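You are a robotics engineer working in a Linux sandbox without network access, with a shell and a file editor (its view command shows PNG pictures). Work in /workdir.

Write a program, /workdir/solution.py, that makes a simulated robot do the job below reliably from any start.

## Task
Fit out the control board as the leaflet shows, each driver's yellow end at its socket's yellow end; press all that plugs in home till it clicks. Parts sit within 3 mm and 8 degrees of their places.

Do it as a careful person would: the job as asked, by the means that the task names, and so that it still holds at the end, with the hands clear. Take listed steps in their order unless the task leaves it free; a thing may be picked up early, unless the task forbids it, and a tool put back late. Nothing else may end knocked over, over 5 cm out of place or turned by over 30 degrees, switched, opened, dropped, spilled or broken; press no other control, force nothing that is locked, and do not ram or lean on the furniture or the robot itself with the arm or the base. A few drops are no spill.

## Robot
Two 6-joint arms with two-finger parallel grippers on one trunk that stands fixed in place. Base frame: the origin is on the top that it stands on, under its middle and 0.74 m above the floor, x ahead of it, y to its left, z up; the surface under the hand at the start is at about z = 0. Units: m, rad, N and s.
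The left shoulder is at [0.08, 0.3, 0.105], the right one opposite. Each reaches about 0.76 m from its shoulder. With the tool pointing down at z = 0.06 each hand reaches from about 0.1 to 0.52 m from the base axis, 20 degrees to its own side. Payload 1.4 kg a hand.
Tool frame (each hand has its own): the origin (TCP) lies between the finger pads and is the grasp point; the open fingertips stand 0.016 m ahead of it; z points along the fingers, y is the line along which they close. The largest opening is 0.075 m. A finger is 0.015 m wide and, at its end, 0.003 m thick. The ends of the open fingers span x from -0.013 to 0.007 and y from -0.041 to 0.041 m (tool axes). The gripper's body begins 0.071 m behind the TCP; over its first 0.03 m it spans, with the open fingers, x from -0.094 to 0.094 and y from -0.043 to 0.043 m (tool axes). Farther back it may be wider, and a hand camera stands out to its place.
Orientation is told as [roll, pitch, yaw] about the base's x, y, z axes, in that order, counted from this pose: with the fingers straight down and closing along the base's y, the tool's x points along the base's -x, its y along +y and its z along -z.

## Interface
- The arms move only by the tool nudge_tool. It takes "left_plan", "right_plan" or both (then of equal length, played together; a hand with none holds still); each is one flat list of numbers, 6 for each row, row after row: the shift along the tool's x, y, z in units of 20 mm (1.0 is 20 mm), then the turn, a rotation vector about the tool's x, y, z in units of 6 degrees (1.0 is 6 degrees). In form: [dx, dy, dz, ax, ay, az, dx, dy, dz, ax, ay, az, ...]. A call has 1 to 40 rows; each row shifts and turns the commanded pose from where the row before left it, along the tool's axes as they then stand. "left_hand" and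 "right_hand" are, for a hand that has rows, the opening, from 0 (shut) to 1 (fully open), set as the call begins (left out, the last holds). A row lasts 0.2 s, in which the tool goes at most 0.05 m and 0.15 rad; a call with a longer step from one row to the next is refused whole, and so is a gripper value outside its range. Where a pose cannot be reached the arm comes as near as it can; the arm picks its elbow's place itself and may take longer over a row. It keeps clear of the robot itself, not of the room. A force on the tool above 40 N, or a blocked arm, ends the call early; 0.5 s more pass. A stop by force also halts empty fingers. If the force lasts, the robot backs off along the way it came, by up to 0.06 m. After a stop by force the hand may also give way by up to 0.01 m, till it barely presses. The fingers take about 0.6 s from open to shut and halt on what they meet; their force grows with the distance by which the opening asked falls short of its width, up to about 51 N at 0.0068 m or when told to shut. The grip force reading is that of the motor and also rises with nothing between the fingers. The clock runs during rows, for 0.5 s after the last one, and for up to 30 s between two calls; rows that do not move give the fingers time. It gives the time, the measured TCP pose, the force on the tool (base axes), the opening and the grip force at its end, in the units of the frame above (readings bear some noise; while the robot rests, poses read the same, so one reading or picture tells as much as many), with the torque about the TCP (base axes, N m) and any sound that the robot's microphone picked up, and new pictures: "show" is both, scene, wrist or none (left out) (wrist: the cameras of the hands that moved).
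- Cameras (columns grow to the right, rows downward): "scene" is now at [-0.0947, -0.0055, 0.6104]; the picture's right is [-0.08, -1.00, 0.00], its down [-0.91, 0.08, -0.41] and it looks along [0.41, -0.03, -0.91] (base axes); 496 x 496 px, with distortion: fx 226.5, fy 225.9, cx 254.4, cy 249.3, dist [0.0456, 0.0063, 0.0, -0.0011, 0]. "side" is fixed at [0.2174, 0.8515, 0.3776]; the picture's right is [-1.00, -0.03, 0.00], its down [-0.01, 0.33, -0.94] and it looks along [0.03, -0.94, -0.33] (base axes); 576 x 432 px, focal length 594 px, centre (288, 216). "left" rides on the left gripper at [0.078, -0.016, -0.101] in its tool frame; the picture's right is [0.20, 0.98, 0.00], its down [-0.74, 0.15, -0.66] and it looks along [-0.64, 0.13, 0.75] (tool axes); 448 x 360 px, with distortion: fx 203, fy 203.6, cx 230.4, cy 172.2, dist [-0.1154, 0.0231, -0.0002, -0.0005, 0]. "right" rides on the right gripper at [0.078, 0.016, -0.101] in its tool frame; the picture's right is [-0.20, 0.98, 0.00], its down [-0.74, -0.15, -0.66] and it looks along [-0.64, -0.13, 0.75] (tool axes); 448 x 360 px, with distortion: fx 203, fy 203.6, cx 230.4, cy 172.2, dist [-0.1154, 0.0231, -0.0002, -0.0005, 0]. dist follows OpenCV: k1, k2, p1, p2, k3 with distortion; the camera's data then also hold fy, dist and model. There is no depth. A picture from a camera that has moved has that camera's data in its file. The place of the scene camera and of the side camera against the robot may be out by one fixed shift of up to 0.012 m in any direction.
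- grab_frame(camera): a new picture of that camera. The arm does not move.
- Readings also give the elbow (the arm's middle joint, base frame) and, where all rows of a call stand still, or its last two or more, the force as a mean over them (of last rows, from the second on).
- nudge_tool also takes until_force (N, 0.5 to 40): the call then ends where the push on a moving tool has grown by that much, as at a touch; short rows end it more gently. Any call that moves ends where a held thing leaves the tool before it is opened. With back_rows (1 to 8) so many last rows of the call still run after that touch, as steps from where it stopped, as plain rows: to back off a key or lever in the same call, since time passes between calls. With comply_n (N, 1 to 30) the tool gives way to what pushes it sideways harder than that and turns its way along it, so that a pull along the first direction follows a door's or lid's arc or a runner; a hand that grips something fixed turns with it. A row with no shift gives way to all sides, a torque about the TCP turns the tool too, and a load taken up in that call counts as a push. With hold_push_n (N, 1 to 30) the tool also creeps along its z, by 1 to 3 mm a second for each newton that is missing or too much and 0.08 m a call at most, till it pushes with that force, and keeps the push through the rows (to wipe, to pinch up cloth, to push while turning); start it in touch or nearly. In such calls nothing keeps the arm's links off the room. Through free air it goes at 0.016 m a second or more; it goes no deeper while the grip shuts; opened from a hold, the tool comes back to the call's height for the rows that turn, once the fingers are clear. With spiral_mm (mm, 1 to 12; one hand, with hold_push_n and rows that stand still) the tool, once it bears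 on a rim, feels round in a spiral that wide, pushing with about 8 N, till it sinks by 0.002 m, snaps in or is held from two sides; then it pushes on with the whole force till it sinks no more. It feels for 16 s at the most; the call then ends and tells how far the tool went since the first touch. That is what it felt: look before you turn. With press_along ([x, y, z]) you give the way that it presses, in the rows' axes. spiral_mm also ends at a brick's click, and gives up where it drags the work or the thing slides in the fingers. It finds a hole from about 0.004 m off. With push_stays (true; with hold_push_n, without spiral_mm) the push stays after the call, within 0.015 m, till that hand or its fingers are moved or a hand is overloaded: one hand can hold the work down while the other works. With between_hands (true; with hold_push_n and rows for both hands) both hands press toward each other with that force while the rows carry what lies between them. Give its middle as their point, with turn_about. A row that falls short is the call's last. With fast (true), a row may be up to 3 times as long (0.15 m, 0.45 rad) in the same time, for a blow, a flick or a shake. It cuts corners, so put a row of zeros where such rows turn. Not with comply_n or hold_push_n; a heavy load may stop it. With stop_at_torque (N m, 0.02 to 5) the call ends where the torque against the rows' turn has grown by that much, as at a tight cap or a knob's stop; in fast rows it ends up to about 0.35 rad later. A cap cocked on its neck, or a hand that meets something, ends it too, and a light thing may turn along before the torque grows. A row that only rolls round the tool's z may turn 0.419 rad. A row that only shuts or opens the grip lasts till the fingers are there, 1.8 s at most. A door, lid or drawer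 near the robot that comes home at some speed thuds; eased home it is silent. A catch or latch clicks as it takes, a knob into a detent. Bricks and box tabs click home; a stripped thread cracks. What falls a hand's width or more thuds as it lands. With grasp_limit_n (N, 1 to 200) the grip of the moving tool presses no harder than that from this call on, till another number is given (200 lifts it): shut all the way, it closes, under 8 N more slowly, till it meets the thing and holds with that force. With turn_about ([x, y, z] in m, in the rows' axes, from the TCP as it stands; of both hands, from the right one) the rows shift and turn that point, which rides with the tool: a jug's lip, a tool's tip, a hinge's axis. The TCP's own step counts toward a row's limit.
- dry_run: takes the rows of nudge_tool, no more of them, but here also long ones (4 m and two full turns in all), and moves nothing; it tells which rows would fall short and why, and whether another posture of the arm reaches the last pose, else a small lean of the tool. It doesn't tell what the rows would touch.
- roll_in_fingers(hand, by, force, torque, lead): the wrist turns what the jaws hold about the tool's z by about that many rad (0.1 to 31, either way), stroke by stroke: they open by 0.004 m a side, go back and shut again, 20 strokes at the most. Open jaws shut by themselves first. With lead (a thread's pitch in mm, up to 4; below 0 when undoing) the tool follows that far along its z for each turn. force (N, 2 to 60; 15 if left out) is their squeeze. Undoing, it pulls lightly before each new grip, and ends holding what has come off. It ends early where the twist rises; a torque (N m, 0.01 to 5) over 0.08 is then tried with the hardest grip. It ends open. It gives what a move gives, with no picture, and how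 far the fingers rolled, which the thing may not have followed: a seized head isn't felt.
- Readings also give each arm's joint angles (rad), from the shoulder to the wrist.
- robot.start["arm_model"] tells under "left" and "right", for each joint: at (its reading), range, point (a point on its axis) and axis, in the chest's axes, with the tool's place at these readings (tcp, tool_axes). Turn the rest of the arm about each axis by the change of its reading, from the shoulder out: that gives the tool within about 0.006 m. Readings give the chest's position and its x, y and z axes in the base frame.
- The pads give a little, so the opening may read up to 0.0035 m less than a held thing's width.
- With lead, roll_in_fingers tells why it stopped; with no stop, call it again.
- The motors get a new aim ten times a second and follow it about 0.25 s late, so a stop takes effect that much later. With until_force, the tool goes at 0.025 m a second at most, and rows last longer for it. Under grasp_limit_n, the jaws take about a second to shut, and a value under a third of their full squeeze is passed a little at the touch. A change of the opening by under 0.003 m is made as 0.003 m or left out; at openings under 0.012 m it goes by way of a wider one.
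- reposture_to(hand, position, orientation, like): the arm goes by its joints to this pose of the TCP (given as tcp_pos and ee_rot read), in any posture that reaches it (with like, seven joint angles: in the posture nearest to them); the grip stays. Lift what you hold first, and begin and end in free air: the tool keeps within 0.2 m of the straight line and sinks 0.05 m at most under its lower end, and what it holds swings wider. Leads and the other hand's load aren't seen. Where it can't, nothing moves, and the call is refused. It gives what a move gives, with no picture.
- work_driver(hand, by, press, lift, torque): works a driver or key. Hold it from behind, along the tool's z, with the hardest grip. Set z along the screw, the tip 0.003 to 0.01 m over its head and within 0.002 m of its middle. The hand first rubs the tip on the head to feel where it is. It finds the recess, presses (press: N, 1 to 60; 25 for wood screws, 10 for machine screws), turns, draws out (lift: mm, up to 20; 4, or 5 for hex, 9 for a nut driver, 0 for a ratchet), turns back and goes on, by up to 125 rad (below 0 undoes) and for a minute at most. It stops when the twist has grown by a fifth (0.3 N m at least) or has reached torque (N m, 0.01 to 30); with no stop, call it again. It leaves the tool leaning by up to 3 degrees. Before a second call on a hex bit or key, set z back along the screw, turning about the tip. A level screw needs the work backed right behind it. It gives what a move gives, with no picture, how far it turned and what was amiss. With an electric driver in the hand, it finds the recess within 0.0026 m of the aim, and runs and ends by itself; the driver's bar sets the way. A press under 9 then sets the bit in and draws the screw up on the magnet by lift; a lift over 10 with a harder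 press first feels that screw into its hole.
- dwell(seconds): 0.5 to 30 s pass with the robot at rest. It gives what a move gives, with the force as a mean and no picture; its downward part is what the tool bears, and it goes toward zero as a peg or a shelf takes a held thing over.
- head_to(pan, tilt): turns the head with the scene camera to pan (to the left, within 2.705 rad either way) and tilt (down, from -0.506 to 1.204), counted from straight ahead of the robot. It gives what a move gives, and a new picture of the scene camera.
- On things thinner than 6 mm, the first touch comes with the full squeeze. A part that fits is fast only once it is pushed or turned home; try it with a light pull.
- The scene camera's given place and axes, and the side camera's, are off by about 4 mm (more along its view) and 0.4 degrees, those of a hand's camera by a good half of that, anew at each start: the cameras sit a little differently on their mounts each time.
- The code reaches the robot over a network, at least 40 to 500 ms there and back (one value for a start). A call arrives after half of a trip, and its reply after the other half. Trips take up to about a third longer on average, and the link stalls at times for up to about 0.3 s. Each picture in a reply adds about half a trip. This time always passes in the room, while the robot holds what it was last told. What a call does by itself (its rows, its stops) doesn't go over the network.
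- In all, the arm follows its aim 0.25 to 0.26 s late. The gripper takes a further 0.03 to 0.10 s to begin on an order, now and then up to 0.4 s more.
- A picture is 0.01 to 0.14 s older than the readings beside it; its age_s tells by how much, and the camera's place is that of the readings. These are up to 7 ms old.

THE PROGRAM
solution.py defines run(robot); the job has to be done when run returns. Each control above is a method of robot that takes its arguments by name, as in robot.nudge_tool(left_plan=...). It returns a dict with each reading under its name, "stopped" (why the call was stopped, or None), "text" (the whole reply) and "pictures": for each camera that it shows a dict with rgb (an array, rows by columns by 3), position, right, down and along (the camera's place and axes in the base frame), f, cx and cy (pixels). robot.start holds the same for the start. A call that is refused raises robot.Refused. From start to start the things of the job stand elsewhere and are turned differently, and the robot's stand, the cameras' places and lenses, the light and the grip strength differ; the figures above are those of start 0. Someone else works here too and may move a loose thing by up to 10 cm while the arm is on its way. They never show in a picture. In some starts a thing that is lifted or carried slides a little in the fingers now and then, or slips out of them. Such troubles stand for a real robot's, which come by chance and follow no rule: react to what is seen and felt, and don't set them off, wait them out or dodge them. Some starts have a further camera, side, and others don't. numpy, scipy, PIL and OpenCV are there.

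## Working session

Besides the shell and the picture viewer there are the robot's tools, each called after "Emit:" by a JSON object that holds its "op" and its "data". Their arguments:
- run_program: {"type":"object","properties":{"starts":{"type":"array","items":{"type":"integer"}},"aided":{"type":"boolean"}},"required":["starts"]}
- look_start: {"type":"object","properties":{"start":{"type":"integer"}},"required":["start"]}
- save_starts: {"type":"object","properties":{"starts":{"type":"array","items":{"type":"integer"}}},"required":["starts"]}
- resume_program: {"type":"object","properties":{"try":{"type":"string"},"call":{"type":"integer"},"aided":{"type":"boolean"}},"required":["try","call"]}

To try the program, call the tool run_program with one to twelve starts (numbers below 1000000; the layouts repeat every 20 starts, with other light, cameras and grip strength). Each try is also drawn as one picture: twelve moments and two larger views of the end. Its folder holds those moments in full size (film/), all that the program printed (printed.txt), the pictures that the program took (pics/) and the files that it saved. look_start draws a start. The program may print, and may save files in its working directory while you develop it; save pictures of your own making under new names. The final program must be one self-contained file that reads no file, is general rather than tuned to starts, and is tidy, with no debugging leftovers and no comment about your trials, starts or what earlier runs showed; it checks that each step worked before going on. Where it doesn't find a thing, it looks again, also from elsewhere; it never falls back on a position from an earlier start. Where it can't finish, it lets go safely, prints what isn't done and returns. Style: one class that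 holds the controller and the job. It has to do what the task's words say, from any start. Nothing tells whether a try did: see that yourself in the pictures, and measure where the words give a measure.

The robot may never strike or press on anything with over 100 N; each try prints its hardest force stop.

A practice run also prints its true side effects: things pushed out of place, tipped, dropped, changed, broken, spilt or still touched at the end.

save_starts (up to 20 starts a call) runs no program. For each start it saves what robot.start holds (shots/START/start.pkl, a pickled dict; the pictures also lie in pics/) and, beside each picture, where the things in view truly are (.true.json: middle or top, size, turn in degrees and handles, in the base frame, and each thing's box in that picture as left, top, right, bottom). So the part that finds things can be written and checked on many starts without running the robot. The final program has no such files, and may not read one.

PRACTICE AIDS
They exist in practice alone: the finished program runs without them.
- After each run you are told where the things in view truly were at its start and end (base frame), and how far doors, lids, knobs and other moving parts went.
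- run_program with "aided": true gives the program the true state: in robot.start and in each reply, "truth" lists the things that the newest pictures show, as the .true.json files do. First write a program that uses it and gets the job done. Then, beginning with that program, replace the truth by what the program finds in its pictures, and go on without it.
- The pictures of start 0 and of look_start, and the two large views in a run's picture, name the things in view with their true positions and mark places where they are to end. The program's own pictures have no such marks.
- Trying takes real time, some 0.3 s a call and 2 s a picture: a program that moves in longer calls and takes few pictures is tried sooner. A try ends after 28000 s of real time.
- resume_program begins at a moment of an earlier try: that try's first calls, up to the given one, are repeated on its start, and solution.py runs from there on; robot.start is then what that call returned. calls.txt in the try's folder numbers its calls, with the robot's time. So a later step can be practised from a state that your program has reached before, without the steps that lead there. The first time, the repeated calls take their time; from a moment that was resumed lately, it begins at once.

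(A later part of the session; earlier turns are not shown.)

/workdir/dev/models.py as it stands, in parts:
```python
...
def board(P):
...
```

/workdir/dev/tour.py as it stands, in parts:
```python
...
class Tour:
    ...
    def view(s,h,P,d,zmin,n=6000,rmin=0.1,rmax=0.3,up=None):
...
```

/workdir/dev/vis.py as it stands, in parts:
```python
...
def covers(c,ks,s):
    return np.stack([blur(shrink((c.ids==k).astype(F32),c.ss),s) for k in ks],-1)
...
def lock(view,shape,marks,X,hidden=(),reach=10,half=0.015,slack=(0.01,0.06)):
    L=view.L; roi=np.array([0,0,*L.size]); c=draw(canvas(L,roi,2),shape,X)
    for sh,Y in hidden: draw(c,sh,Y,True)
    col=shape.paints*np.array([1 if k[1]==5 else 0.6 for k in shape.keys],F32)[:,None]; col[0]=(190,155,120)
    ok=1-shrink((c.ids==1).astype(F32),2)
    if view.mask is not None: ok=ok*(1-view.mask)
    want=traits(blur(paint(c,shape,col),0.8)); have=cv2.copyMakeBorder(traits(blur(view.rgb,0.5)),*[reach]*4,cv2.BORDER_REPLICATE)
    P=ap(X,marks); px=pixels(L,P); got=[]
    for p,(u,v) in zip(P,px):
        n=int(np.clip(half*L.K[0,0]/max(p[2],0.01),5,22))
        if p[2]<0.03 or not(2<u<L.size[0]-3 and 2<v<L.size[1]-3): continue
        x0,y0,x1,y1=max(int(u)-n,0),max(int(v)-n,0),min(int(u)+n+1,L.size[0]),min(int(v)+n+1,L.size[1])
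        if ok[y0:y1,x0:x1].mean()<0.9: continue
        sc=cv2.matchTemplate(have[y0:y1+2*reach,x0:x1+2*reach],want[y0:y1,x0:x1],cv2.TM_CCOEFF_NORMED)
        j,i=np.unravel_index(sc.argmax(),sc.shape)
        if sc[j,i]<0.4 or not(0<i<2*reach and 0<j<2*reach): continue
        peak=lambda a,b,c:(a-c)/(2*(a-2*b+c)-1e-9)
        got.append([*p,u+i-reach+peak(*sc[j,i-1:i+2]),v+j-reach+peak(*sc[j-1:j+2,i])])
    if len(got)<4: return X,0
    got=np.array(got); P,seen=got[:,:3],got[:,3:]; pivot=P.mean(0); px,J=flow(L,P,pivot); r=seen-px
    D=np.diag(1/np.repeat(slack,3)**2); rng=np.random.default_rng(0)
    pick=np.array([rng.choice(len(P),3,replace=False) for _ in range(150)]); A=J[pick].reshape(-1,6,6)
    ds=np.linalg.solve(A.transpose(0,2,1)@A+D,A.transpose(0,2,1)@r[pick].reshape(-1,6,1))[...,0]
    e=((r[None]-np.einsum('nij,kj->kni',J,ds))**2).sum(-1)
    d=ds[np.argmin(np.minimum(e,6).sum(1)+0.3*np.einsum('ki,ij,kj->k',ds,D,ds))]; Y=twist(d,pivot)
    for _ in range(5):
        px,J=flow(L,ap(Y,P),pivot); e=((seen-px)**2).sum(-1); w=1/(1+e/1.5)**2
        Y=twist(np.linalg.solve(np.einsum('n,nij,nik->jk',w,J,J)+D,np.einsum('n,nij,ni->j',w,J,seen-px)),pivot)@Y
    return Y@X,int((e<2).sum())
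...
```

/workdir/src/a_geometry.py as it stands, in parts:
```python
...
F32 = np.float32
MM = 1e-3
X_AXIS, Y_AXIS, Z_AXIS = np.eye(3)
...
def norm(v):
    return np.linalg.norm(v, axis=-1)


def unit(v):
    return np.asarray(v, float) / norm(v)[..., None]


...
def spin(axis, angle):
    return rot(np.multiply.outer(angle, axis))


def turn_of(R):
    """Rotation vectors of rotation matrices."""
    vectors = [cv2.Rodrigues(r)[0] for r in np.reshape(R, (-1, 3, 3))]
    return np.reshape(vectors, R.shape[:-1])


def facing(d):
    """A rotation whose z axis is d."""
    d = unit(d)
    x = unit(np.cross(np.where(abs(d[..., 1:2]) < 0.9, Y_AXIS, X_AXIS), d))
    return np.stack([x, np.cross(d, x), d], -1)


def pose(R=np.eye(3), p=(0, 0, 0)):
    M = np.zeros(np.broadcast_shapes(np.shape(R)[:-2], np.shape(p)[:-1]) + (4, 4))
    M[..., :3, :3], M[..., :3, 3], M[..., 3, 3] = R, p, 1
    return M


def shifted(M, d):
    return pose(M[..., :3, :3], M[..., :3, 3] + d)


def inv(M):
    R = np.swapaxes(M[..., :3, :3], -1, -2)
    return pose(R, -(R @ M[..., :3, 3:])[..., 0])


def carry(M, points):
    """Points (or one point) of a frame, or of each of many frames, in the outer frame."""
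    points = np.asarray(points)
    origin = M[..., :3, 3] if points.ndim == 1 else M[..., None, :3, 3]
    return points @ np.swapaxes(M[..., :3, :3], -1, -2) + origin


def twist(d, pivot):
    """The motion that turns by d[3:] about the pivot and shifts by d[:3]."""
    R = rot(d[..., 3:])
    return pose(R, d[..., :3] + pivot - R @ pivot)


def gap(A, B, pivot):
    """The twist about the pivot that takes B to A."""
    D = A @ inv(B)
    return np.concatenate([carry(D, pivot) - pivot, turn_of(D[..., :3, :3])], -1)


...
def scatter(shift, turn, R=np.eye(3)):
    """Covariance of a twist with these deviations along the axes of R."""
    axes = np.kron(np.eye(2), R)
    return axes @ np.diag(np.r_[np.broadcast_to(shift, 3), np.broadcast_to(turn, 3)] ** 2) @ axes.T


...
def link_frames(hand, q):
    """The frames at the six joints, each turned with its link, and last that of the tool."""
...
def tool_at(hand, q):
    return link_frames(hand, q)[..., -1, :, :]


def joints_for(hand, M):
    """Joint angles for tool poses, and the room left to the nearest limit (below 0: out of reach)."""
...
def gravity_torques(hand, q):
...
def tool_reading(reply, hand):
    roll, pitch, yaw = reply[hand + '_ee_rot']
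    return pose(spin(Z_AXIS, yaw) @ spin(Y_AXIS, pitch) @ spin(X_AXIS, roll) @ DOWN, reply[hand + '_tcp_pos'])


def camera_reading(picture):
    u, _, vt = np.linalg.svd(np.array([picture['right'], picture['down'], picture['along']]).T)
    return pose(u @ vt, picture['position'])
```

```bash
cd /workdir && cat > src/b_shapes.py <<'EOF'
from a_geometry import *


# ---------------------------------------------------------------- shapes

PAINT = dict(
    unknown=(0, 0, 0), blue=(48, 100, 185), red=(160, 32, 30), yellow=(215, 175, 55), white=(210, 205, 198),
    black=(40, 38, 38), gold=(170, 135, 55), steel=(170, 168, 165), orange=(232, 120, 45), purple=(85, 42, 135),
    green=(55, 150, 70), scarlet=(210, 50, 48), pcb=(45, 95, 60), case=(150, 150, 155), slot=(15, 15, 15),
    cream=(205, 195, 170), terminal=(65, 135, 80), pink=(215, 135, 150), grey=(135, 135, 142),
    ply=(205, 180, 140), wood=(205, 160, 115), ivory=(205, 198, 190), finger=(62, 58, 55))


def span(centre, size):
    return centre - size / 2, centre + size / 2


def piece(verts, normals, sides, paint):
    verts, normals = np.array(verts) * MM, unit(normals)
    return Record(verts=verts, normals=normals, offsets=(verts @ normals.T).max(0), sides=sides, paint=paint)


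def wedge(low, high, paint='unknown'):
    """The body between two rectangles, each (z, x0, x1, y0, y1)."""
    k = np.subtract(high[1:], low[1:]) / (high[0] - low[0])
    normals = [[-1, 0, k[0]], [1, 0, -k[1]], [0, -1, k[2]], [0, 1, -k[3]], [0, 0, -1], [0, 0, 1]]
    return piece([[x, y, r[0]] for r in (low, high) for x in r[1:3] for y in r[3:]], normals, range(6), paint)


def block(x, y, z, paint='unknown'):
    return wedge((z[0], *x, *y), (z[1], *x, *y), paint)


def rod(x, y, radius, z, paint, faces=10):
    angles = np.arange(faces) * 2 * np.pi / faces
    corner = radius / np.sqrt(np.sinc(2 / faces))
    verts = [[x + corner * np.cos(a), y + corner * np.sin(a), h] for a in angles + np.pi / faces for h in z]
    normals = np.r_[np.c_[np.cos(angles), np.sin(angles), 0 * angles], [-Z_AXIS, Z_AXIS]]
    return piece(verts, normals, [6] * faces + [4, 5], paint)


def solid(pieces, bounds=None, **more):
    """A shape of convex pieces; bounds are six-sided pieces that stand for it in collision checks.

    Faces of one paint that look the same way share a key, as they share their shade. Key 0 is the background,
    key 1 what cannot be predicted.
    """
    keys = [('wood', -1), ('unknown', 0)]
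    for p in pieces:
        own = [(p.paint, side * (p.paint != 'unknown')) for side in p.sides]
        keys += [k for k in dict.fromkeys(own) if k not in keys]
        p.ids = np.array([keys.index(k) for k in own], np.uint8)
    verts = np.vstack([p.verts for p in pieces])
    middle = (verts.min(0) + verts.max(0)) / 2
    names = sorted({k[0] for k in keys[2:]})
    bounds = bounds or pieces
    shape = Record(
        pieces=pieces, keys=keys, verts=verts, middle=middle, radius=norm(verts - middle).max(), names=names,
        firsts=np.cumsum([0] + [len(p.verts) for p in pieces[:-1]]), stencils=None,
        colours=np.array([PAINT[k[0]] for k in keys], F32),
        named=np.array([[k[0] == name for name in names] for k in keys], F32),
        planes=np.array([np.c_[p.normals, -p.offsets] for p in bounds]), corners=np.array([p.verts for p in bounds]))
    vars(shape).update(more)
    return shape


def walls_of(shape, X):
    """The bounds of a shape at a pose: their planes and their corners."""
    return shape.planes @ inv(X), carry(X, shape.corners)


def joined(walls):
    return tuple(np.concatenate(part) for part in zip(*walls))


def clearance(walls, points, radii=0, beyond=0.03):
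    """How far each set of balls stays off the walls and off the table, counted up to a distance."""
    planes, corners = walls
    flat = points.reshape(-1, 3)
    reach = beyond + np.max(radii)
    near = ((corners.min(1) < flat.max(0) + reach) & (corners.max(1) > flat.min(0) - reach)).all(1)
    coords, room = np.vstack([flat.T, np.ones(len(flat))]).astype(F32), np.full(len(flat), reach, F32)
    for sides in planes[near].astype(F32):
        np.minimum(room, (sides @ coords).max(0), out=room)
    return np.minimum((room.reshape(points.shape[:-1]) - radii).min(-1), beyond)


def skin(corners, step):
    """Points on the surface of six-sided pieces."""
    points = []
    for c in np.reshape(corners, (-1, 2, 2, 2, 3)):
        counts = [int(norm(np.diff(c, axis=k)).max() / step) + 2 for k in range(3)]
        w = [np.linspace([1, 0], [0, 1], n) for n in counts]
        inner = np.pad(np.ones(np.subtract(counts, 2), bool), 1)
        points.append(np.einsum('ai,bj,ck,ijkd->abcd', *w, c)[~inner])
    return np.vstack(points)
EOF
cat > src/d_vision.py <<'EOF'
from c_models import *


# ---------------------------------------------------------------- drawing

def lens_of(f, fy, cx, cy, dist, size):
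    """A camera's optics, with the rays of its pixels at single and double density."""
    lens = Record(K=np.array([[f, 0, cx], [0, fy, cy], [0, 0, 1]]), f=f, dist=np.array(dist, float), size=size, rays={})
    for fine in (1, 2):
        col, row = np.meshgrid(np.arange(size[0] * fine), np.arange(size[1] * fine))
        jitter = (np.stack([row, col], -1) * 0.381966 % 1 - 0.5) * (fine > 1)
        rays = rays_of(lens, (np.stack([col, row], -1) + 0.5 + jitter) / fine - 0.5).astype(F32)
        lens.rays[fine] = rays[..., 0].copy(), rays[..., 1].copy()
    (uy, ux), (vy, vx) = map(np.gradient, lens.rays[1])
    lens.stretch = np.stack([vy, -uy, -vx, ux], -1) / (ux * vy - uy * vx)[..., None]
    lens.widest = 1.05 * float(np.hypot(*lens.rays[1]).max())
    return lens


def rays_of(lens, px):
    px = np.asarray(px, float)
    flat = cv2.undistortPointsIter(px.reshape(-1, 1, 2), lens.K, lens.dist, None, None, (1, 12, 0))
    return np.concatenate([flat.reshape(px.shape), np.ones(px.shape[:-1] + (1,))], -1)


def pixels(lens, P):
    depth = np.maximum(P[..., 2], 1e-3)
    x, y = P[..., 0] / depth, P[..., 1] / depth
    r2 = np.minimum(x * x + y * y, lens.widest ** 2)
    k1, k2, p1, p2, k3 = lens.dist
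    gain = 1 + r2 * (k1 + r2 * (k2 + r2 * k3))
    return np.stack([lens.K[0, 0] * (x * gain + p2 * r2) + lens.K[0, 2],
                     lens.K[1, 1] * (y * gain + p1 * r2) + lens.K[1, 2]], -1)


def in_picture(lens, px, border=0):
    return ((px >= border) & (px <= np.subtract(lens.size, 1 + border))).all(-1)


def flow(lens, P, pivot):
    """Pixels of camera points, and how they move with a twist about the pivot."""
    px = pixels(lens, P)
    return px, np.moveaxis(pixels(lens, carry(twist(np.eye(6) * 1e-4, pivot), P)) - px, 0, -1) / 1e-4


def window_of(lens, P, pad):
    px = pixels(lens, P)
    return np.clip([px.min(0) - pad, px.max(0) + pad + 1], 0, lens.size).astype(int)


def crop(image, window, fine=1):
    (x0, y0), (x1, y1) = window * fine
    return image[y0:y1, x0:x1]


def blur(image, sigma):
    return cv2.GaussianBlur(image, (0, 0), sigma).reshape(image.shape) if sigma > 0 else image


def halved(image):
    small = cv2.resize(image, (image.shape[1] // 2, image.shape[0] // 2), interpolation=cv2.INTER_AREA)
    return small.reshape(small.shape[:2] + image.shape[2:])


def render(lens, window, shape, X, others=()):
    """Keys and inverse depth of a shape at double density; other shapes hide it. X leads into the camera's frame."""
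    U, V = (crop(g, window, 2) for g in lens.rays[2])
    nearness, keys, own = np.zeros(U.shape, F32), np.zeros(U.shape, np.uint8), None
    for body, Y in [(shape, X), *others]:
        verts = carry(Y, body.verts)
        px = pixels(lens, verts)
        low, high = np.minimum.reduceat(px, body.firsts), np.maximum.reduceat(px, body.firsts)
        pad = 1 + np.minimum(((high - low).max(1, keepdims=True) / 45) ** 2, 200)
        boxes = np.clip(2 * (np.stack([low - pad, high + pad + 1], 1) - window[0]), 0, U.shape[::-1]).astype(int)
        shown = (boxes[:, 1] > boxes[:, 0]).all(1) & (np.maximum.reduceat(verts[:, 2], body.firsts) > 0.01)
        for k in np.flatnonzero(shown):
            p = body.pieces[k]
            normals = p.normals @ Y[:3, :3].T
            d = p.offsets + normals @ Y[:3, 3]
            planes = (normals / np.where(abs(d) < 1e-9, 1e-9, d)[:, None]).astype(F32)
            u, v, far = crop(U, boxes[k]), crop(V, boxes[k]), crop(nearness, boxes[k]).copy()
            near, ids = np.full(u.shape, np.inf, F32), np.ones(u.shape, np.uint8)
            for a, front, key in zip(planes, d < 0, p.ids):
                w = a[0] * u + a[1] * v + a[2]
                if not front:
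                    np.maximum(far, w, out=far)
                    continue
                if own is None:
                    np.copyto(ids, key, where=w < near)
                np.minimum(near, w, out=near)
            hit = (near > far) & (d < 0).any()
            np.copyto(crop(nearness, boxes[k]), near, where=hit)
            np.copyto(crop(keys, boxes[k]), ids, where=hit)
        if own is None:
            own = nearness.copy()
    return keys, own


# ---------------------------------------------------------------- fitting a shape to a picture

def filled_in(values, weight, sigma):
    """A smooth estimate of the values from the weighted pixels, taken from farther off where there are none."""
    rows, cols = weight.shape
    sums = blur(np.concatenate([values * weight[..., None], weight[..., None]], -1), sigma)
    wide = cv2.resize(blur(cv2.resize(sums, (cols // 3 + 1, rows // 3 + 1)), sigma), (cols, rows))
    sums = sums + 0.02 * wide + 1e-4 * wide.mean((0, 1))
    return sums[..., :-1] / (sums[..., -1:] + 1e-12)


def compare(view, shape, X, others, pivot, soft):
    """Normal equations for the twist that brings the drawn shape onto the picture; shades are fitted along."""
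    lens, sigma = view.lens, np.hypot(view.blur, soft)
    window = window_of(lens, carry(X, shape.verts), 6 + 3 * soft)
    if np.diff(window, axis=0).min() < 8:
        return None
    keys, nearness = render(lens, window, shape, X, others)
    shown = np.flatnonzero(np.bincount(keys.ravel(), minlength=3)[2:]) + 2
    cover = np.stack([blur(halved((keys == k).astype(F32)), sigma) for k in (0, 1, *shown)], -1)
    back, known, cover = cover[..., 0], np.clip(1 - 8 * cover[..., 1], 0, 1), cover[..., 2:]
    image = blur(crop(view.rgb, window), soft)
    moments = np.concatenate([image, (image * image).sum(-1, keepdims=True)], -1)
    ground = filled_in(moments, known * (back > 0.97), 1.5 + soft)
    unrest, ground = np.maximum(ground[..., 3] - (ground[..., :3] ** 2).sum(-1), 0), ground[..., :3]
    weight = known * (back < 0.97) / (1 + back * back * unrest / 300)
    used = weight > 0
    if (used & (back < 0.5)).sum() < 12:
        return None

    a, y, trust, paints = cover[used], (image - back[..., None] * ground)[used], weight[used], shape.colours[shown]
    gain = ((a @ paints * y).sum() + 1) / (((a @ paints) ** 2).sum() + 1)
    stiffness = 1.5 + 15 * soft
    for _ in range(2):
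        aw = a.T * trust
        colours = np.linalg.solve(aw @ a + stiffness * np.eye(len(shown)), aw @ y + stiffness * gain * paints)
        trust = weight[used] / (1 + ((y - a @ colours) ** 2).sum(1) / 1500)
    drawn = cover @ colours.astype(F32) + back[..., None] * ground
    rest = image - drawn
    for k in np.flatnonzero((weight[used] @ a > 150) & (soft == 0)):
        drawn += cover[..., k, None] * filled_in(rest, known * cover[..., k] ** 4 + F32(1e-6), 4)
    rest = image - drawn
    error = (rest * rest).sum(-1)

    gx, gy = (cv2.Sobel(drawn, -1, *d, ksize=1) / 2 for d in ((1, 0), (0, 1)))
    noise = 60 + 0.02 * (gx * gx + gy * gy).sum(-1)
    near = cv2.dilate(nearness, np.ones((int(4 * sigma + 2) | 1,) * 2, np.uint8))[1::2, 1::2]
    used &= near > 0
    u, v = (crop(g, window)[used][:, None] for g in lens.rays[1])
    near, stretch, gx, gy = near[used][:, None], crop(lens.stretch, window)[used], gx[used], gy[used]
    gu, gv = gx * stretch[:, :1] + gy * stretch[:, 2:3], gx * stretch[:, 1:2] + gy * stretch[:, 3:]
    pull = -np.stack([gu, gv, -gu * u - gv * v], -1) * near[..., None]
    lever = np.stack([u, v, 1 + 0 * u], -1) / near[..., None] - pivot
    J = np.concatenate([pull, np.cross(lever, pull)], -1).reshape(-1, 6)
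    Jw = J.T * np.repeat((weight / (noise + blur(error, 1.0)))[used], 3)
    info, pull = Jw @ J, Jw @ rest[used].ravel()
    # Neighbouring pixels err alike, so no fit is believed to better than a part of a pixel.
    sharpness = np.trace(info[:2, :2]) / 2 * (norm(pivot) / lens.f) ** 2
    scale = 1 / (4 + sharpness * (shape.blunt * (1 + soft)) ** 2)
    return Record(info=info * scale, pull=pull * scale, cost=float((weight * np.log1p(error / noise)).sum() / weight.sum()))


def align(view, shape, X, others, belief, softs):
    """The pose near X that best fits both the picture and the belief, with the last normal equations."""
    firmness, fit = np.linalg.inv(belief.cov), None
    for soft, steps in softs:
        for _ in range(steps):
            fit = compare(view, shape, X, others, belief.pivot, soft)
            if fit is None:
                return None
            fit.X = X
            step = np.linalg.solve(fit.info + firmness, fit.pull - firmness @ gap(X, belief.X, belief.pivot))
            X = twist(1.4 * step, belief.pivot) @ X
            if step @ fit.info @ step < 0.3:
                break
    return fit


def traits(rgb):
    grey = rgb.mean(-1, keepdims=True)
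    return np.concatenate([(rgb[..., :2] - rgb[..., 1:]) * (110 / (grey + 35)), 45 * np.log(grey + 18)], -1)


def peak_offset(before, at, after):
    return (before - after) / (2 * (before - 2 * at + after) - 1e-9)


def lock(view, shape, X, others, cov, pivot, reach):
    """Moves a large shape onto the picture by matching patches round its marks; also tells how many agree."""
    lens = view.lens
    keys, _ = render(lens, np.array([(0, 0), lens.size]), shape, X, others)
    colours = shape.colours * np.array([1 if k[1] in (5, -1) else 0.6 for k in shape.keys], F32)[:, None]
    hidden, want = halved((keys == 1).astype(F32)), traits(blur(halved(colours[keys]), 0.8))
    have = cv2.copyMakeBorder(traits(blur(view.rgb, 0.5)), *[reach] * 4, cv2.BORDER_REPLICATE)
    marks, found = carry(X, shape.marks), []
    for mark, px in zip(marks, pixels(lens, marks)):
        if mark[2] < 0.03 or not in_picture(lens, px, 3):
            continue
        window = window_of(lens, mark[None], np.clip(0.015 * lens.f / mark[2], 5, 22))
        if crop(hidden, window).mean() > 0.1:
            continue
        match = cv2.matchTemplate(crop(have, window + [[0], [2 * reach]]), crop(want, window), cv2.TM_CCOEFF_NORMED)
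        j, i = np.unravel_index(match.argmax(), match.shape)
        if match[j, i] > 0.4 and 0 < i < 2 * reach and 0 < j < 2 * reach:
            offset = i + peak_offset(*match[j, i - 1:i + 2]), j + peak_offset(*match[j - 1:j + 2, i])
            found.append([*mark, *(px + offset - reach)])
    if len(found) < 3:
        return X, 0
    marks, seen = np.hsplit(np.array(found), [3])
    px, J = flow(lens, marks, pivot)
    firmness = np.linalg.inv(cov)
    picks = np.random.default_rng(0).random((150, len(marks))).argsort()[:, :3]
    At = J[picks].reshape(-1, 6, 6).transpose(0, 2, 1)
    steps = np.linalg.solve(At @ At.transpose(0, 2, 1) + firmness, At @ (seen - px)[picks].reshape(-1, 6, 1))[..., 0]
    error = ((seen - px - np.einsum('nij,kj->kni', J, steps)) ** 2).sum(-1)
    step = steps[np.argmin(np.minimum(error, 6).sum(1) + 0.3 * (steps @ firmness * steps).sum(1))]
    for _ in range(5):
        px, J = flow(lens, carry(twist(step, pivot), marks), pivot)
        error = ((seen - px) ** 2).sum(-1)
        Jw = J / (1 + error[:, None, None] / 1.5) ** 2
        step += np.linalg.solve(np.einsum('nij,nik->jk', Jw, J) + firmness,
                                np.einsum('nij,ni->j', Jw, seen - px) - firmness @ step)
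    return twist(step, pivot) @ X, int((error < 2).sum())


# ---------------------------------------------------------------- finding a shape by its colours

def unlikeness(rgb, colour):
    """How unlike each pixel is to a colour in any shade, from 0 to 2.5."""
    colour = np.array(colour, F32)
    strength = norm(colour)
    bright = strength > 90
    shade = np.clip(rgb @ colour / strength ** 2, 0.5 * bright, 1.25 if bright else 1.6)
    off = rgb - shade[..., None] * colour
    grey = off.mean(-1)
    tint = ((off - grey[..., None]) ** 2).sum(-1) / (7 + 0.07 * strength * shade) ** 2
    return np.minimum(np.log1p((tint + (grey / 22) ** 2 + bright * ((shade - 0.9) / 0.4) ** 2) / 2), 2.5).astype(F32)


def evidence(rgb, paints, grounds):
    """How much each pixel speaks for each paint rather than for one of the background colours."""
    ground = np.min([unlikeness(rgb, colour) for colour in grounds], 0)
    return np.stack([ground - unlikeness(rgb, PAINT[paint]) for paint in paints], -1)


def grounds_round(view, spot, radius):
    """The main colours in a ring round a camera point."""
    ring = spin(Z_AXIS, np.arange(48) * np.pi / 24)[:, None, :, 0] * radius * np.array([1.05, 1.2, 1.35, 1.5])[:, None]
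    px = np.clip(pixels(view.lens, spot + ring @ facing(spot).T), 0, np.subtract(view.lens.size, 1)).astype(int)
    samples = view.rgb[px[..., 1], px[..., 0]].reshape(-1, 3)
    cv2.setRNGSeed(0)
    _, labels, colours = cv2.kmeans(samples, 4, None, (1, 8, 0), 2, cv2.KMEANS_PP_CENTERS)
    return colours[np.bincount(labels.ravel(), minlength=4) > 0.12 * len(samples)] + 1


def stencils_of(shape, size=28, count=160):
    """Where a shape's paints show from many sides."""
    if shape.stencils is None:
        cell = 2.15 * shape.radius / size
        lens = lens_of(0.2 / cell, 0.2 / cell, size / 2 - 0.5, size / 2 - 0.5, np.zeros(5), (size, size))
        k = np.arange(count)
        sides = np.swapaxes(spin(Z_AXIS, k * 2.399963) @ spin(Y_AXIS, np.arccos(1 - (2 * k + 1) / count)), 1, 2)
        window = np.array([(0, 0), lens.size])
        keys = [render(lens, window, shape, pose(R, 0.2 * Z_AXIS - R @ shape.middle))[0] for R in sides]
        masks = np.array([halved(shape.named[k]).ravel() for k in keys])
        shape.stencils = Record(size=size, cell=cell, sides=sides, masks=masks)
    return shape.stencils


def guesses(view, shape, spot, grounds, favour, keep, turns=24, slack=6):
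    """Likely poses of a shape whose middle is near a camera point; favour rates rotations from 0 to 1."""
    stencils = stencils_of(shape)
    size, wide = stencils.size, stencils.size + 2 * slack
    steps = (np.arange(wide) - wide / 2 + 0.5) * stencils.cell
    plane = np.stack([*np.meshgrid(steps, steps), np.zeros((wide, wide))], -1).reshape(-1, 3)
    rolls = facing(spot) @ spin(Z_AXIS, np.arange(turns) * 2 * np.pi / turns)
    points = carry(pose(rolls, spot), plane).reshape(-1, 3)
    window = window_of(view.lens, points, 2)
    if np.diff(window, axis=0).min() < 4:
        return []
    signs = evidence(crop(view.rgb, window), shape.names, grounds) * crop(view.open, window)[..., None]
    signs = blur(signs, 0.5 * stencils.cell * view.lens.f / norm(spot))
    px = (pixels(view.lens, points) - window[0]).astype(F32).reshape(-1, wide, 2)
    patches = np.stack([cv2.remap(s.copy(), px, None, cv2.INTER_LINEAR) for s in np.moveaxis(signs, -1, 0)], -1)
    patches = patches.reshape(turns, wide, wide, -1)
    shifts = np.array([(i, j) for i in range(0, 2 * slack + 1, 2) for j in range(0, 2 * slack + 1, 2)])
    scores = np.stack([patches[:, j:j + size, i:i + size].reshape(turns, -1) @ stencils.masks.T for i, j in shifts])
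    centres = carry(pose(rolls, spot), np.pad(shifts[scores.argmax(0)] - slack, [(0, 0), (0, 0), (0, 1)]) * stencils.cell)
    R, scores = (rolls[:, None] @ stencils.sides).reshape(-1, 3, 3), scores.max(0).ravel()
    scores = scores + 0.2 * abs(scores.max()) * favour(R)
    found = []
    for _ in range(keep):
        k = scores.argmax()
        found.append(pose(R[k], centres.reshape(-1, 3)[k] - R[k] @ shape.middle))
        for twin in shape.twins:
            scores[(R * (R[k] @ twin[:3, :3])).sum((1, 2)) > 1 + 2 * np.cos(0.6)] = -np.inf
    return found


def merit(view, shape, X, others, grounds, reach=0):
    """The best shift of a shape in the picture within reach, the evidence for it, and the pixels it covers."""
    window = window_of(view.lens, carry(X, shape.verts), 2)
    if np.diff(window, axis=0).min() < 4:
        return X, 0, 0
    masks = halved(shape.named[render(view.lens, window, shape, X, others)[0]])
    wide = window + [[-reach], [reach]]
    inside = np.clip(wide, 0, view.lens.size)
    signs = evidence(crop(view.rgb, inside), shape.names, grounds) * crop(view.open, inside)[..., None]
    signs = np.pad(signs, [*abs(wide - inside).T[::-1], (0, 0)])
    match = sum(cv2.matchTemplate(signs[..., k], masks[..., k], cv2.TM_CCORR) for k in range(masks.shape[-1]))
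    j, i = np.unravel_index(match.argmax(), match.shape)
    middle = carry(X, shape.middle)
    ray = rays_of(view.lens, pixels(view.lens, middle) + (i - reach, j - reach))
    return shifted(X, unit(ray) * norm(middle) - middle), float(match[j, i]), float(masks.sum())
EOF
```

```text
(no output)
```

```bash
cd /workdir && cat > src/c_models.py <<'EOF'
from b_shapes import *


# ---------------------------------------------------------------- the robot's own shape

# Cross-sections of a finger from its tip back: z, x from, x to, inner face, outer face.
FINGER = ((15.2, -3.4, 6.5, 0, 2.5), (13.7, -5.3, 6.9, 0, 2.8), (-7.5, -24.2, 6.8, 0.3, 6.4),
          (-22.3, -37.4, 7.1, 1.3, 11.1), (-47.3, -59.6, 7.1, 2.7, 21.8), (-57.3, -81, 6, 3.5, 27.1),
          (-64, -92, 7, 3.5, 28))
TIP = np.array([1.5, 0, 15.2]) * MM


def hand_shape(hand, inner, outer=None):
    """A hand with its fingers at an opening, or with the room they sweep between two openings."""
    inner, outer = inner / MM / 2, (outer or inner) / MM / 2
    pieces = []
    for side in (-1, 1):
        cuts = [(z, x0, x1, *sorted((side * (inner + y0), side * (outer + y1)))) for z, x0, x1, y0, y1 in FINGER]
        pieces += [wedge(low, high, 'finger') for high, low in zip(cuts, cuts[1:])]
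    body = [block((-96, 9), span(0, 2 * max(48, outer + 30)), (-100, -60)), block((-76, -12), (-32, 32), (-170, -100))]
    camera = [block((64, 98), span(-16 * SIDE[hand], 30), (-121, -87)),
              block((-12, 70), span(-8 * SIDE[hand], 28), (-135, -105))]
    return solid(pieces + body, pieces + body + camera, blunt=0.1)


def hand_balls(hand, steps):
    """Points on a shut hand with their radii, and the side to which each moves as it opens."""
    corners = hand_shape(hand, 0).corners
    groups = [([1], 0, -1), ([7], 0, 1), ([0], 0, -1), ([6], 0, 1), ([2, 3], 1, -1), ([8, 9], 1, 1),
              ([4], 2, -1), ([10], 2, 1), ([12, 13, 14, 15], 2, 0)]
    rows = [(*point, (0, 2 * MM, 5 * MM)[level], side)
            for which, level, side in groups for point in skin(corners[which], steps[level])]
    rows = np.unique(np.round(rows, 4), axis=0)
    return Record(points=rows[:, :3], radii=rows[:, 3], sides=rows[:, 4:] * Y_AXIS / 2)


ARM_SHAPES = [solid([block((-48, 48), (-48, 48), (-105, 45))]), solid([block((-45, 45), (-42, 42), (-45, 305))]),
              solid([block((-55, 45), (-38, 38), (-40, 285))]), solid([block((-75, 45), (-42, 42), (-35, 110))])]
ARM_BALLS = [(1, (0.1, 0.18, 0.264), 0.05), (2, (0.07, 0.13, 0.19, 0.25), 0.042), (3, (0.037, 0.074), 0.045)]
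MAST = solid([block((-110, 90), (-45, 45), (0, 700))])
TABLE = solid([block((-300, 1200), (-1200, 1200), (-300, 0))])


# ---------------------------------------------------------------- the things of the job

HALF_TURN = pose(np.diag([-1.0, -1.0, 1.0]))
DRIVER_SOCKETS, FUSE_HOLDERS = (-72, -36, 0, 36, 72), (-88, -56, -24)


def slot(x, y, width, length, top):
    return block(span(x, width), span(y, length), (top - 1, top + 0.02), 'slot')


def board_shape():
    """The control board: x runs toward the extruder socket, y toward the terminals."""
    body = [block((-125, 125), (-85, 85), (0, 34), 'case'), block((-112.3, 112.3), (-72.2, 72.2), (38.4, 40), 'pcb'),
            block(span(22, 30.3), span(-43, 30.3), (40, 51.1), 'black'),
            block(span(72, 9.3), span(-43, 28.3), (40, 49.1), 'cream')]
    details = [slot(72, -43, 2.7, 22.2, 49.1), block(span(90, 13.35), (-85.02, -84), span(18, 5.5), 'slot')]
    details += [block(span(5.5 * k - 20, 2.8), (-85.02, -84), span(16, 17.1), 'slot') for k in range(12)]
    marks = [(10, -33, 51), (34, -33, 51), (72, -39, 49), (90, -85, 18), (-20, -85, 16), (40, -85, 16)]
    bounds = [block((-82, 82), (46, 70), (40, 51.1))]
    for x in DRIVER_SOCKETS:
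        body += [block(span(x, 19.5), span(26, 27.4), (40, 49), 'black')]
        details += [slot(x - 6.35, 26, 2.9, 21.6, 49), slot(x + 6.35, 26, 2.9, 21.6, 49),
                    block(span(x, 19.54), span(38.2, 3.04), (40, 49.1), 'yellow'),
                    rod(x, 50, 3.55, (40, 49.2), 'black'), rod(x, 50, 3.55, (49.2, 49.5), 'white'),
                    block(span(x, 18), span(65.5, 9), (40, 51.1), 'terminal')]
        marks += [(x, 42, 49), (x, 12, 49), (x, 65, 51)]
    for x in FUSE_HOLDERS:
        body += [block(span(x, 9.3), span(-43, 23.3), (40, 50.1), 'black')]
        details += [slot(x, -43, 2.9, 16.8, 50.1)]
        marks += [(x, -38, 50)]
    for x, width, length in ((-80, 7.8, 5.8), (-50, 11.8, 5.8), (-2, 15.8, 15.8), (44, 9.9, 7.9), (82, 14, 6)):
        details += [block(span(x, width), span(-13 if x == -80 else -12, length), (40, 41.7), 'black')]
        marks += [(x, -12, 42)]
    for s in (-1, 1):
        details += [rod(s * 102, 26, 5.5, (40, 43.1), 'steel'), rod(s * 102, 26, 2.3, (40, 59.5), 'steel'),
                    slot(22 + s * 8, -43, 2.9, 16.7, 51.1),
                    rod(s * 106, -66, 2.9, (40, 41), 'steel'), rod(s * 106, 66, 2.9, (40, 41), 'steel')]
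        bounds += [block(span(s * 102, 6), span(26, 6), (40, 60))]
        marks += [(s * 102, 26, 43), (s * 112, -72, 40), (s * 112, 72, 40), (s * 125, -85, 34)]
    return solid(body + details, body + bounds, marks=np.array(marks) * MM, blunt=0.06)


def driver_shape(colour):
    """Like every part: the plane z = 0 meets its seat, and it plugs in along -z."""
    body = [block(span(0, 15.2), span(0, 20.3), (2.5, 4.1), 'white'), block(span(0, 14), (5.3, 10), (4.1, 10), 'yellow')]
    details = [block(span(0, 10.4), (-10, 4), (4.1, 7.1), colour)]
    details += [block(span(k * 2.925, 1.3), (-10, 4), (4.1, 16), colour) for k in range(-2, 3)]
    bounds = [block(span(0, 13), (-10, 4), (4.1, 16))]
    for x in (-6.35, 6.35):
        body += [block(span(x, 2.5), span(0, 20.3), (0, 2.5), 'black')]
        details += [block(span(x, 0.64), span((k - 3.5) * 2.54, 0.64), (-6, 0), 'gold') for k in range(8)]
        bounds += [block(span(x, 0.64), span(0, 18.4), (-6, 0))]
    return solid(body + details, body + bounds, kind='driver', colour=colour, twins=[np.eye(4)], plug=6 * MM, blunt=0.1)


def fuse_shape(colour):
    pieces = [block(span(0, 4), span(0, 18.5), (0, 10.5), colour), block(span(0, 5), span(0, 19), (10.5, 12.5), colour)]
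    pieces += [block(span(0, 0.8), span(y, 5.2), (-7, 0), 'steel') for y in (-4.65, 4.65)]
    return solid(pieces, kind='fuse', colour=colour, twins=[np.eye(4), HALF_TURN], plug=7 * MM, blunt=0.1)


def relay_shape():
    pieces = [block(span(0, 28), span(0, 28), (0, 25), 'orange')]
    pieces += [block(span(x, 0.8), span(y, 6.3), (-9, 0), 'steel') for x in (-8, 8) for y in (-4.3, 4.3)]
    return solid(pieces, kind='relay', colour='orange', twins=[np.eye(4), HALF_TURN], plug=9 * MM, blunt=0.1)


def radio_shape():
    pieces = [block(span(0, 1.6), span(0, 25), (0, 22), 'purple'), block(span(0, 6), span(0, 25), (22, 32), 'purple'),
              block(span(0, 1.6), span(0, 21), (-6, 0), 'purple')]
    return solid(pieces, kind='radio', colour='purple', twins=[np.eye(4), HALF_TURN], plug=6 * MM, blunt=0.1)


def stick_shape():
    pieces = [block(span(0, 18), span(0, 9), (0, 40), 'ivory'), block(span(0, 12), span(0, 4.5), (-12, 0), 'steel')]
    return solid(pieces, kind='stick', colour='ivory', twins=[np.eye(4), HALF_TURN], plug=12 * MM, blunt=0.1)


def bridge_shape():
    deck = [block(span(0, 220), span(0, 46), (30, 40), 'grey')]
    details = [rod(x, 0, 19, (29.98, 40.02), 'black', 16) for x in (-52, 0, 52)]
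    details += [rod(x, 0, 5.5, (0, 30), 'grey') for x in (-102, 102)]
    legs = [block(span(x, 11), span(0, 11), (0, 30)) for x in (-102, 102)]
    return solid(deck + details, deck + legs, kind='bridge', colour='grey', twins=[np.eye(4), HALF_TURN], plug=17 * MM,
                 blunt=0.1)


def leaflet_shape():
    """The leaflet leans back from its foot, which runs along its y axis."""
    return solid([wedge((0, 0, 193, -210, 210), (267, 188, 195, -210, 210))])
EOF
cat > src/e_filter.py <<'EOF'
from d_vision import *


# ---------------------------------------------------------------- the controller and the job

# Errors of an arm in the filter's state: joint offsets, their drift with posture, sag per N m, camera mount, base.
OFFSET, DRIFT, SAG, MOUNT, BASE = (np.arange(k, min(k + 6, 27)) for k in range(0, 27, 6))
DRIFT_SIZE = 0.0025
ARM_ERRORS = np.r_[[0.035] * 6, [DRIFT_SIZE] * 6, [0.002] * 3, [0.005] * 3, [0.0028] * 3, [0.003] * 3, [0.0007] * 3]
FIRST = {'left': 0, 'right': 27, 'scene': 54, 'things': 60}


class Job:
    """Holds what is known about the robot and the table, moves the arms and fits the parts."""

    def setup(self, robot):
        self.robot = robot
        self.rng = np.random.default_rng(0)
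        self.lenses, self.things = {}, []
        self.state = np.zeros(FIRST['things'])
        self.cov = np.diag(np.r_[ARM_ERRORS, ARM_ERRORS, [0.008] * 3, [0.007] * 3] ** 2)
        self.mounts = {h: inv(tool_reading(robot.start, h)) @ camera_reading(robot.start['pictures'][h]) for h in HANDS}
        self.q, self.opening = {}, {}
        self.note(robot.start)
        self.board = self.add('control board', board_shape())

    # ------------------------------------------------------------ the filter

    def add(self, name, shape, **more):
        thing = Record(name=name, shape=shape, X=None, holder=None, cells=np.arange(6) + len(self.state), **more)
        self.state, self.cov = np.pad(self.state, (0, 6)), np.pad(self.cov, (0, 6))
        self.things.append(thing)
        return thing

    def place(self, thing, X, cov, holder=None):
        """Starts the estimate of a thing anew, in the frame of the table or of the hand that holds it."""
        thing.X, thing.holder = X, holder
        self.cov[thing.cells], self.cov[:, thing.cells] = 0, 0
        self.loosen(thing, cov)

    def loosen(self, thing, cov):
        self.cov[np.ix_(thing.cells, thing.cells)] += cov

    def note(self, reply):
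        """Takes in the readings of a reply."""
        self.reply = reply
        for hand in HANDS:
            q = joints_for(hand, tool_reading(reply, hand))[0]
            moved = norm(q - self.q.get(hand, q))
            if moved > 0.002:
                kept, cells = 0.96 * np.exp(-moved / 0.8), FIRST[hand] + DRIFT
                self.state[cells] *= kept
                self.cov[cells] *= kept
                self.cov[:, cells] *= kept
                self.cov[cells, cells] += (1 - kept ** 2) * DRIFT_SIZE ** 2
            self.q[hand], self.opening[hand] = q, reply[hand + '_gripper_width']

    def joint_errors(self, hand, q, state):
        e = state[..., FIRST[hand]:]
        return e[..., OFFSET] + e[..., DRIFT] + e[..., SAG] * gravity_torques(hand, q)

    def tool(self, hand, state=None):
        """Where the tool truly is."""
        state, q = self.state if state is None else state, self.q[hand]
        return shifted(tool_at(hand, q + self.joint_errors(hand, q, state)), state[..., FIRST[hand] + BASE])

    def joints(self, hand, M):
        """The joint readings at which the tool truly is at these poses, and their room to the limits."""
        q, room = joints_for(hand, shifted(M, -self.state[FIRST[hand] + BASE]))
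        q = q - self.joint_errors(hand, q, self.state)
        return q, np.minimum(room + 0.1, np.minimum(q - JOINT_LOW, JOINT_HIGH - q).min(-1))

    def mount(self, hand, state):
        return twist(state[..., FIRST[hand] + MOUNT], self.mounts[hand][:3, 3]) @ self.mounts[hand]

    def camera(self, view, state=None):
        state = self.state if state is None else state
        if view.name == 'scene':
            return twist(state[..., FIRST['scene']:FIRST['things']], view.given[:3, 3]) @ view.given
        return self.tool(view.name, state) @ self.mount(view.name, state)

    def where(self, thing, state=None):
        """A thing's pose in the base frame."""
        X = thing.X
        if state is not None and len(thing.cells):
            X = twist(state[..., thing.cells], carry(X, thing.shape.middle)) @ X
        return X if thing.holder is None else self.tool(thing.holder, state) @ X

    def belief(self, thing, view, state=None, pivot=None):
        """A thing's pose as a camera should see it, how that depends on the state, and how sure it is."""
        state = self.state if state is None else state
        cells = np.r_[:FIRST['things'], thing.cells]
        states = np.tile(state, (len(cells) + 1, 1))
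        states[np.arange(len(cells)) + 1, cells] += 1e-4
        X = inv(self.camera(view, states)) @ self.where(thing, states)
        pivot = carry(X[0], thing.shape.middle) if pivot is None else pivot
        J = np.zeros((6, len(state)))
        J[:, cells] = gap(X[1:], X[0], pivot).T / 1e-4
        return Record(X=X[0], pivot=pivot, J=J, cov=J @ self.cov @ J.T + 1e-10 * np.eye(6))

    def fuse(self, thing, view, fit, pivot):
        """Updates the whole state with the fit of one thing in one picture."""
        state = self.state
        for _ in range(3):
            belief = self.belief(thing, view, state, pivot)
            miss = gap(fit.X, belief.X, pivot) + belief.J @ (state - self.state)
            gain = self.cov @ belief.J.T @ np.linalg.inv(np.eye(6) + fit.info @ belief.cov)
            state = self.state + gain @ (fit.pull + fit.info @ miss)
        self.cov -= gain @ fit.info @ belief.J @ self.cov
        self.state, self.cov = state, (self.cov + self.cov.T) / 2
        for other in self.things:
            if other.X is not None:
                other.X = twist(state[other.cells], carry(other.X, other.shape.middle)) @ other.X
            state[other.cells] = 0

    # ------------------------------------------------------------ pictures

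    def view_of(self, name, picture):
        """A picture at full and at half size."""
        views, rgb = [], picture['rgb'].astype(F32)
        for k in (1, 2):
            optics = (picture['f'] / k, picture.get('fy', picture['f']) / k, (picture['cx'] + 0.5) / k - 0.5,
                      (picture['cy'] + 0.5) / k - 0.5, tuple(picture.get('dist', [0] * 5)), rgb.shape[1::-1])
            if optics not in self.lenses:
                self.lenses[optics] = lens_of(*optics)
            views.append(Record(name=name, rgb=rgb, lens=self.lenses[optics], blur=0.65 if k == 1 else 0.4,
                                given=camera_reading(picture), open=np.ones(rgb.shape[:2], F32)))
            rgb = halved(rgb)
        views[0].half = views[1]
        return views[0]

    def arm_shapes(self, hand):
        q = self.q[hand]
        frames = link_frames(hand, q + self.joint_errors(hand, q, self.state))
        return list(zip(ARM_SHAPES, frames)) + [(hand_shape(hand, self.opening[hand]), self.tool(hand))]

    def others(self, view, thing=None):
        """What may hide a thing in a picture, in the camera's frame."""
        shapes = [(t.shape, self.where(t)) for t in self.things if t is not thing and t.X is not None]
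        shapes += self.arm_shapes('left') + self.arm_shapes('right')
        into = inv(self.camera(view))
        return [(shape, into @ X) for shape, X in shapes]

    def sight_fingers(self, view):
        """Learns how the camera sits on its hand from the fingers in its picture."""
        hand = view.name
        fingers = Record(shape=hand_shape(hand, self.opening[hand]), X=np.eye(4), holder=hand, cells=np.arange(0))
        belief = self.belief(fingers, view)
        fit = align(view.half, fingers.shape, belief.X, [], belief, [(2, 5), (0.8, 4)])
        fit = fit and align(view, fingers.shape, fit.X, [], belief, [(0, 6)])
        if fit:
            self.fuse(fingers, view, fit, belief.pivot)

    def sight_large(self, thing, view):
        """Measures the control board or a parts board in a picture; tells whether it was found near its place."""
        belief, others, shape = self.belief(thing, view), self.others(view, thing), thing.shape
        px, J = flow(view.lens, carry(belief.X, shape.marks), belief.pivot)
        shown = in_picture(view.lens, px, 5) & (carry(belief.X, shape.marks)[:, 2] > 0.03)
        if shown.sum() < 3:
            return False
        doubt = np.sqrt(np.einsum('nij,jk,nik->n', J, belief.cov, J)[shown].max())
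        X = belief.X
        if doubt > 3:
            X, _ = lock(view.half, shape, X, others, belief.cov, belief.pivot, int(min(doubt + 3, 26)))
        X, agree = lock(view, shape, X, others, belief.cov + scatter(0.001, 0.005), belief.pivot, 8)
        fit = agree >= 5 and align(view, shape, X, others, belief, [(0, 3)])
        if not fit:
            return False
        miss = gap(fit.X, belief.X, belief.pivot)
        self.log('large', thing.name, view.name, 'doubt', doubt, 'agree', agree, shown.sum(), 'cost', fit.cost, 'miss', miss * 1e3, 'chi', miss @ np.linalg.solve(belief.cov, miss))
        self.fuse(thing, view, fit, belief.pivot)
        return True

    def log(self, *words):
        print(*[np.round(w, 2) if isinstance(w, (float, np.ndarray, np.floating)) else w for w in words], flush=True)
EOF
cat > dev/replay4.py <<'EOF'
import sys,time; sys.path[:0]=['/workdir/src']
from e_filter import *
import pickle
np.set_printoptions(precision=2,suppress=True,linewidth=200)
L=pickle.load(open('/workdir/runs/004_start0/log.pkl','rb')); st=pickle.load(open('/workdir/shots/0/start.pkl','rb'))
j=Job(); j.setup(Record(start=st))
for h in HANDS:
    t=time.time(); j.sight_fingers(j.view_of(h,st['pictures'][h])); print(h,j.state[FIRST[h]+MOUNT]*1e3,np.sqrt(np.diag(j.cov))[FIRST[h]+MOUNT]*1e3,time.time()-t)
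j.place(j.board,pose(spin(Z_AXIS,np.radians(162)),[.243,-.035,0]),scatter([.01,.01,1e-4],[5e-4,5e-4,.03]))
j.sight_large(j.board,j.view_of('scene',st['pictures']['scene']))
cams={}
for i,(tag,h,r) in enumerate(L):
    j.note(r)
    if tag=='control board':
        t=time.time(); print(i,end=' '); ok=j.sight_large(j.board,j.view_of(h,r['pictures'][h]))
        if not ok: print('fail')
print(time.time()-t,j.board.X[:3,3]*1e3,np.degrees(turn_of(j.board.X[:3,:3])))
for h in HANDS: print(h,j.state[FIRST[h]:FIRST[h]+27]*1e3,'\n',np.sqrt(np.diag(j.cov))[FIRST[h]:FIRST[h]+27]*1e3)
s=j.state.copy()
for i,(tag,h,r) in enumerate(L):
    j.note(r); cams[i]=j.camera(Record(name=h))
pickle.dump(cams,open('/workdir/dev/cams4.pkl','wb'))
EOF
python3 dev/replay4.py
```

```text
left [-1.22  2.32  2.21 -4.04  0.61  1.02] [0.21 0.37 0.3  1.84 2.36 2.46] 0.4671030044555664
right [ 1.28  1.07 -5.73  0.32 -3.02  1.5 ] [0.27 0.37 0.34 2.2  2.39 2.68] 0.35570597648620605
large control board scene doubt 7.16 agree 35 37 cost 1.09 miss [ -1.93 -12.29 -14.16   4.93  -7.32 -12.63] chi 4.96
0.7860434055328369 [244.49 -34.19   0.  ] [ -0.     0.   162.77]
left [ 0.    0.    0.    0.    0.    0.    0.    0.    0.    0.    0.    0.    0.    0.    0.    0.    0.    0.   -1.22  2.32  2.21 -4.04  0.61  1.02  0.    0.    0.  ] 
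 [35.   35.   35.   35.   35.   35.    2.5   2.5   2.5   2.5   2.5   2.5   2.    2.    2.    5.    5.    5.    0.21  0.37  0.3   1.84  2.36  2.46  0.7   0.7   0.7 ]
right [ 0.    0.    0.    0.    0.    0.    0.    0.    0.    0.    0.    0.    0.    0.    0.    0.    0.    0.    1.28  1.07 -5.73  0.32 -3.02  1.5   0.    0.    0.  ] 
 [35.   35.   35.   35.   35.   35.    2.5   2.5   2.5   2.5   2.5   2.5   2.    2.    2.    5.    5.    5.    0.27  0.37  0.34  2.2   2.39  2.68  0.7   0.7   0.7 ]
```

```bash
cd /workdir && sed -i "s/if tag=='control board':/if 6<=i<=17 or 40<=i<=50:/" dev/replay4.py && python3 dev/replay4.py
```

```text
left [-1.22  2.32  2.21 -4.04  0.61  1.02] [0.21 0.37 0.3  1.84 2.36 2.46] 0.48167848587036133
right [ 1.28  1.07 -5.73  0.32 -3.02  1.5 ] [0.27 0.37 0.34 2.2  2.39 2.68] 0.37214112281799316
large control board scene doubt 7.16 agree 35 37 cost 1.09 miss [ -1.93 -12.29 -14.16   4.93  -7.32 -12.63] chi 4.96
6 large control board left doubt 39.03 agree 17 35 cost 0.84 miss [  0.68   2.6   -5.55 -15.34 -36.18  40.76] chi 3.33
7 large control board left doubt 7.77 agree 14 16 cost 0.62 miss [-0.17  0.25  2.63 -5.24  0.7  -8.67] chi 5.3
8 large control board left doubt 5.37 agree 13 19 cost 0.72 miss [ 2.62 -0.11  1.45 -1.38  5.38  4.27] chi 6.95
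9 large control board left doubt 4.07 agree 29 34 cost 0.69 miss [-0.13 -1.53 -1.32  3.31 -3.61  1.65] chi 3.65
10 large control board left doubt 3.45 agree 23 26 cost 0.69 miss [-0.53  1.21  1.58 -3.51  3.19 -2.96] chi 4.1
11 large control board left doubt 2.81 agree 26 35 cost 0.66 miss [-1.15 -1.53 -1.35  1.36 -5.64  2.37] chi 4.59
12 large control board left doubt 6.32 agree 28 34 cost 0.67 miss [ 0.25  1.28 -0.47  0.57  2.68 -3.19] chi 4.82
13 large control board left doubt 4.43 agree 31 32 cost 0.61 miss [-1.11  0.09 -0.7   1.4  -0.69 -2.68] chi 1.08
14 large control board left doubt 3.97 agree 28 32 cost 0.84 miss [ 0.29 -1.14 -0.83 -0.48 -0.35 -3.11] chi 2.97
15 large control board left doubt 3.77 agree 26 30 cost 0.77 miss [-0.72 -0.06  0.51 -1.89 -0.03 -3.77] chi 2.74
16 large control board left doubt 2.58 agree 20 35 cost 0.9 miss [ 0.84 -1.28 -1.34  4.27  2.84 -2.89] chi 3.86
17 large control board left doubt 2.99 agree 16 36 cost 0.99 miss [-0.64 -1.68  0.55  3.52 -3.48 -5.14] chi 5.75
40 large control board right doubt 43.24 agree 18 35 cost 0.76 miss [  1.93   6.15  -7.76 -45.91  -3.13  -6.  ] chi 3.59
41 large control board right doubt 5.51 agree 22 36 cost 0.83 miss [ -1.79  -1.5   -4.92  -2.74 -13.39   0.43] chi 22.59
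42 large control board right doubt 3.0 agree 13 26 cost 0.79 miss [-3.67  3.07 -0.84  0.94 -2.15 -8.77] chi 14.62
43 large control board right doubt 3.28 agree 8 36 cost 0.91 miss [ 6.61 -3.59 -0.48  9.73  8.89  9.97] chi 47.79
44 fail
45 fail
46 fail
47 large control board right doubt 6.06 agree 15 34 cost 1.05 miss [ 4.79 -4.52 -1.6   2.23  8.81 11.22] chi 38.59
48 large control board right doubt 4.84 agree 28 34 cost 0.72 miss [-1.33 -3.9  -3.82  6.69 -5.    6.56] chi 25.5
49 large control board right doubt 2.7 agree 23 34 cost 0.91 miss [-0.66 -3.07 -1.15  2.84  2.02 -0.12] chi 16.38
50 fail
0.08971500396728516 [248.45 -31.31   0.  ] [  0.05  -0.   163.07]
left [  3.51  -1.69  15.92 -15.99 -13.09 -49.94   0.     0.     0.     0.     0.     0.    -0.     0.14   1.22   6.43  -1.39   0.43  -1.44   1.83   2.34  -7.19   2.    -1.26   0.06  -0.84  -0.13] 
 [2.48 4.67 9.48 3.08 1.26 2.79 2.5  2.5  2.5  2.5  2.5  2.5  2.   0.44 1.66 2.5  3.76 4.99 0.11 0.27 0.23 0.82 0.95 2.21 0.69 0.61 0.67]
right [ 17.27  38.61   4.03 -14.04  40.34   1.22   0.    -0.    -0.     0.    -0.     0.    -0.    -1.1   -1.4    6.73   5.66   0.43  -0.18   1.72  -5.19   1.87   3.79   9.78  -0.11   0.82   0.15] 
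 [ 2.77  5.48 10.5   3.57  1.89  3.72  2.5   2.5   2.5   2.5   2.5   2.5   2.    0.53  1.72  2.7   4.53  5.    0.2   0.31  0.3   1.42  1.49  2.54  0.69  0.61  0.69]
```

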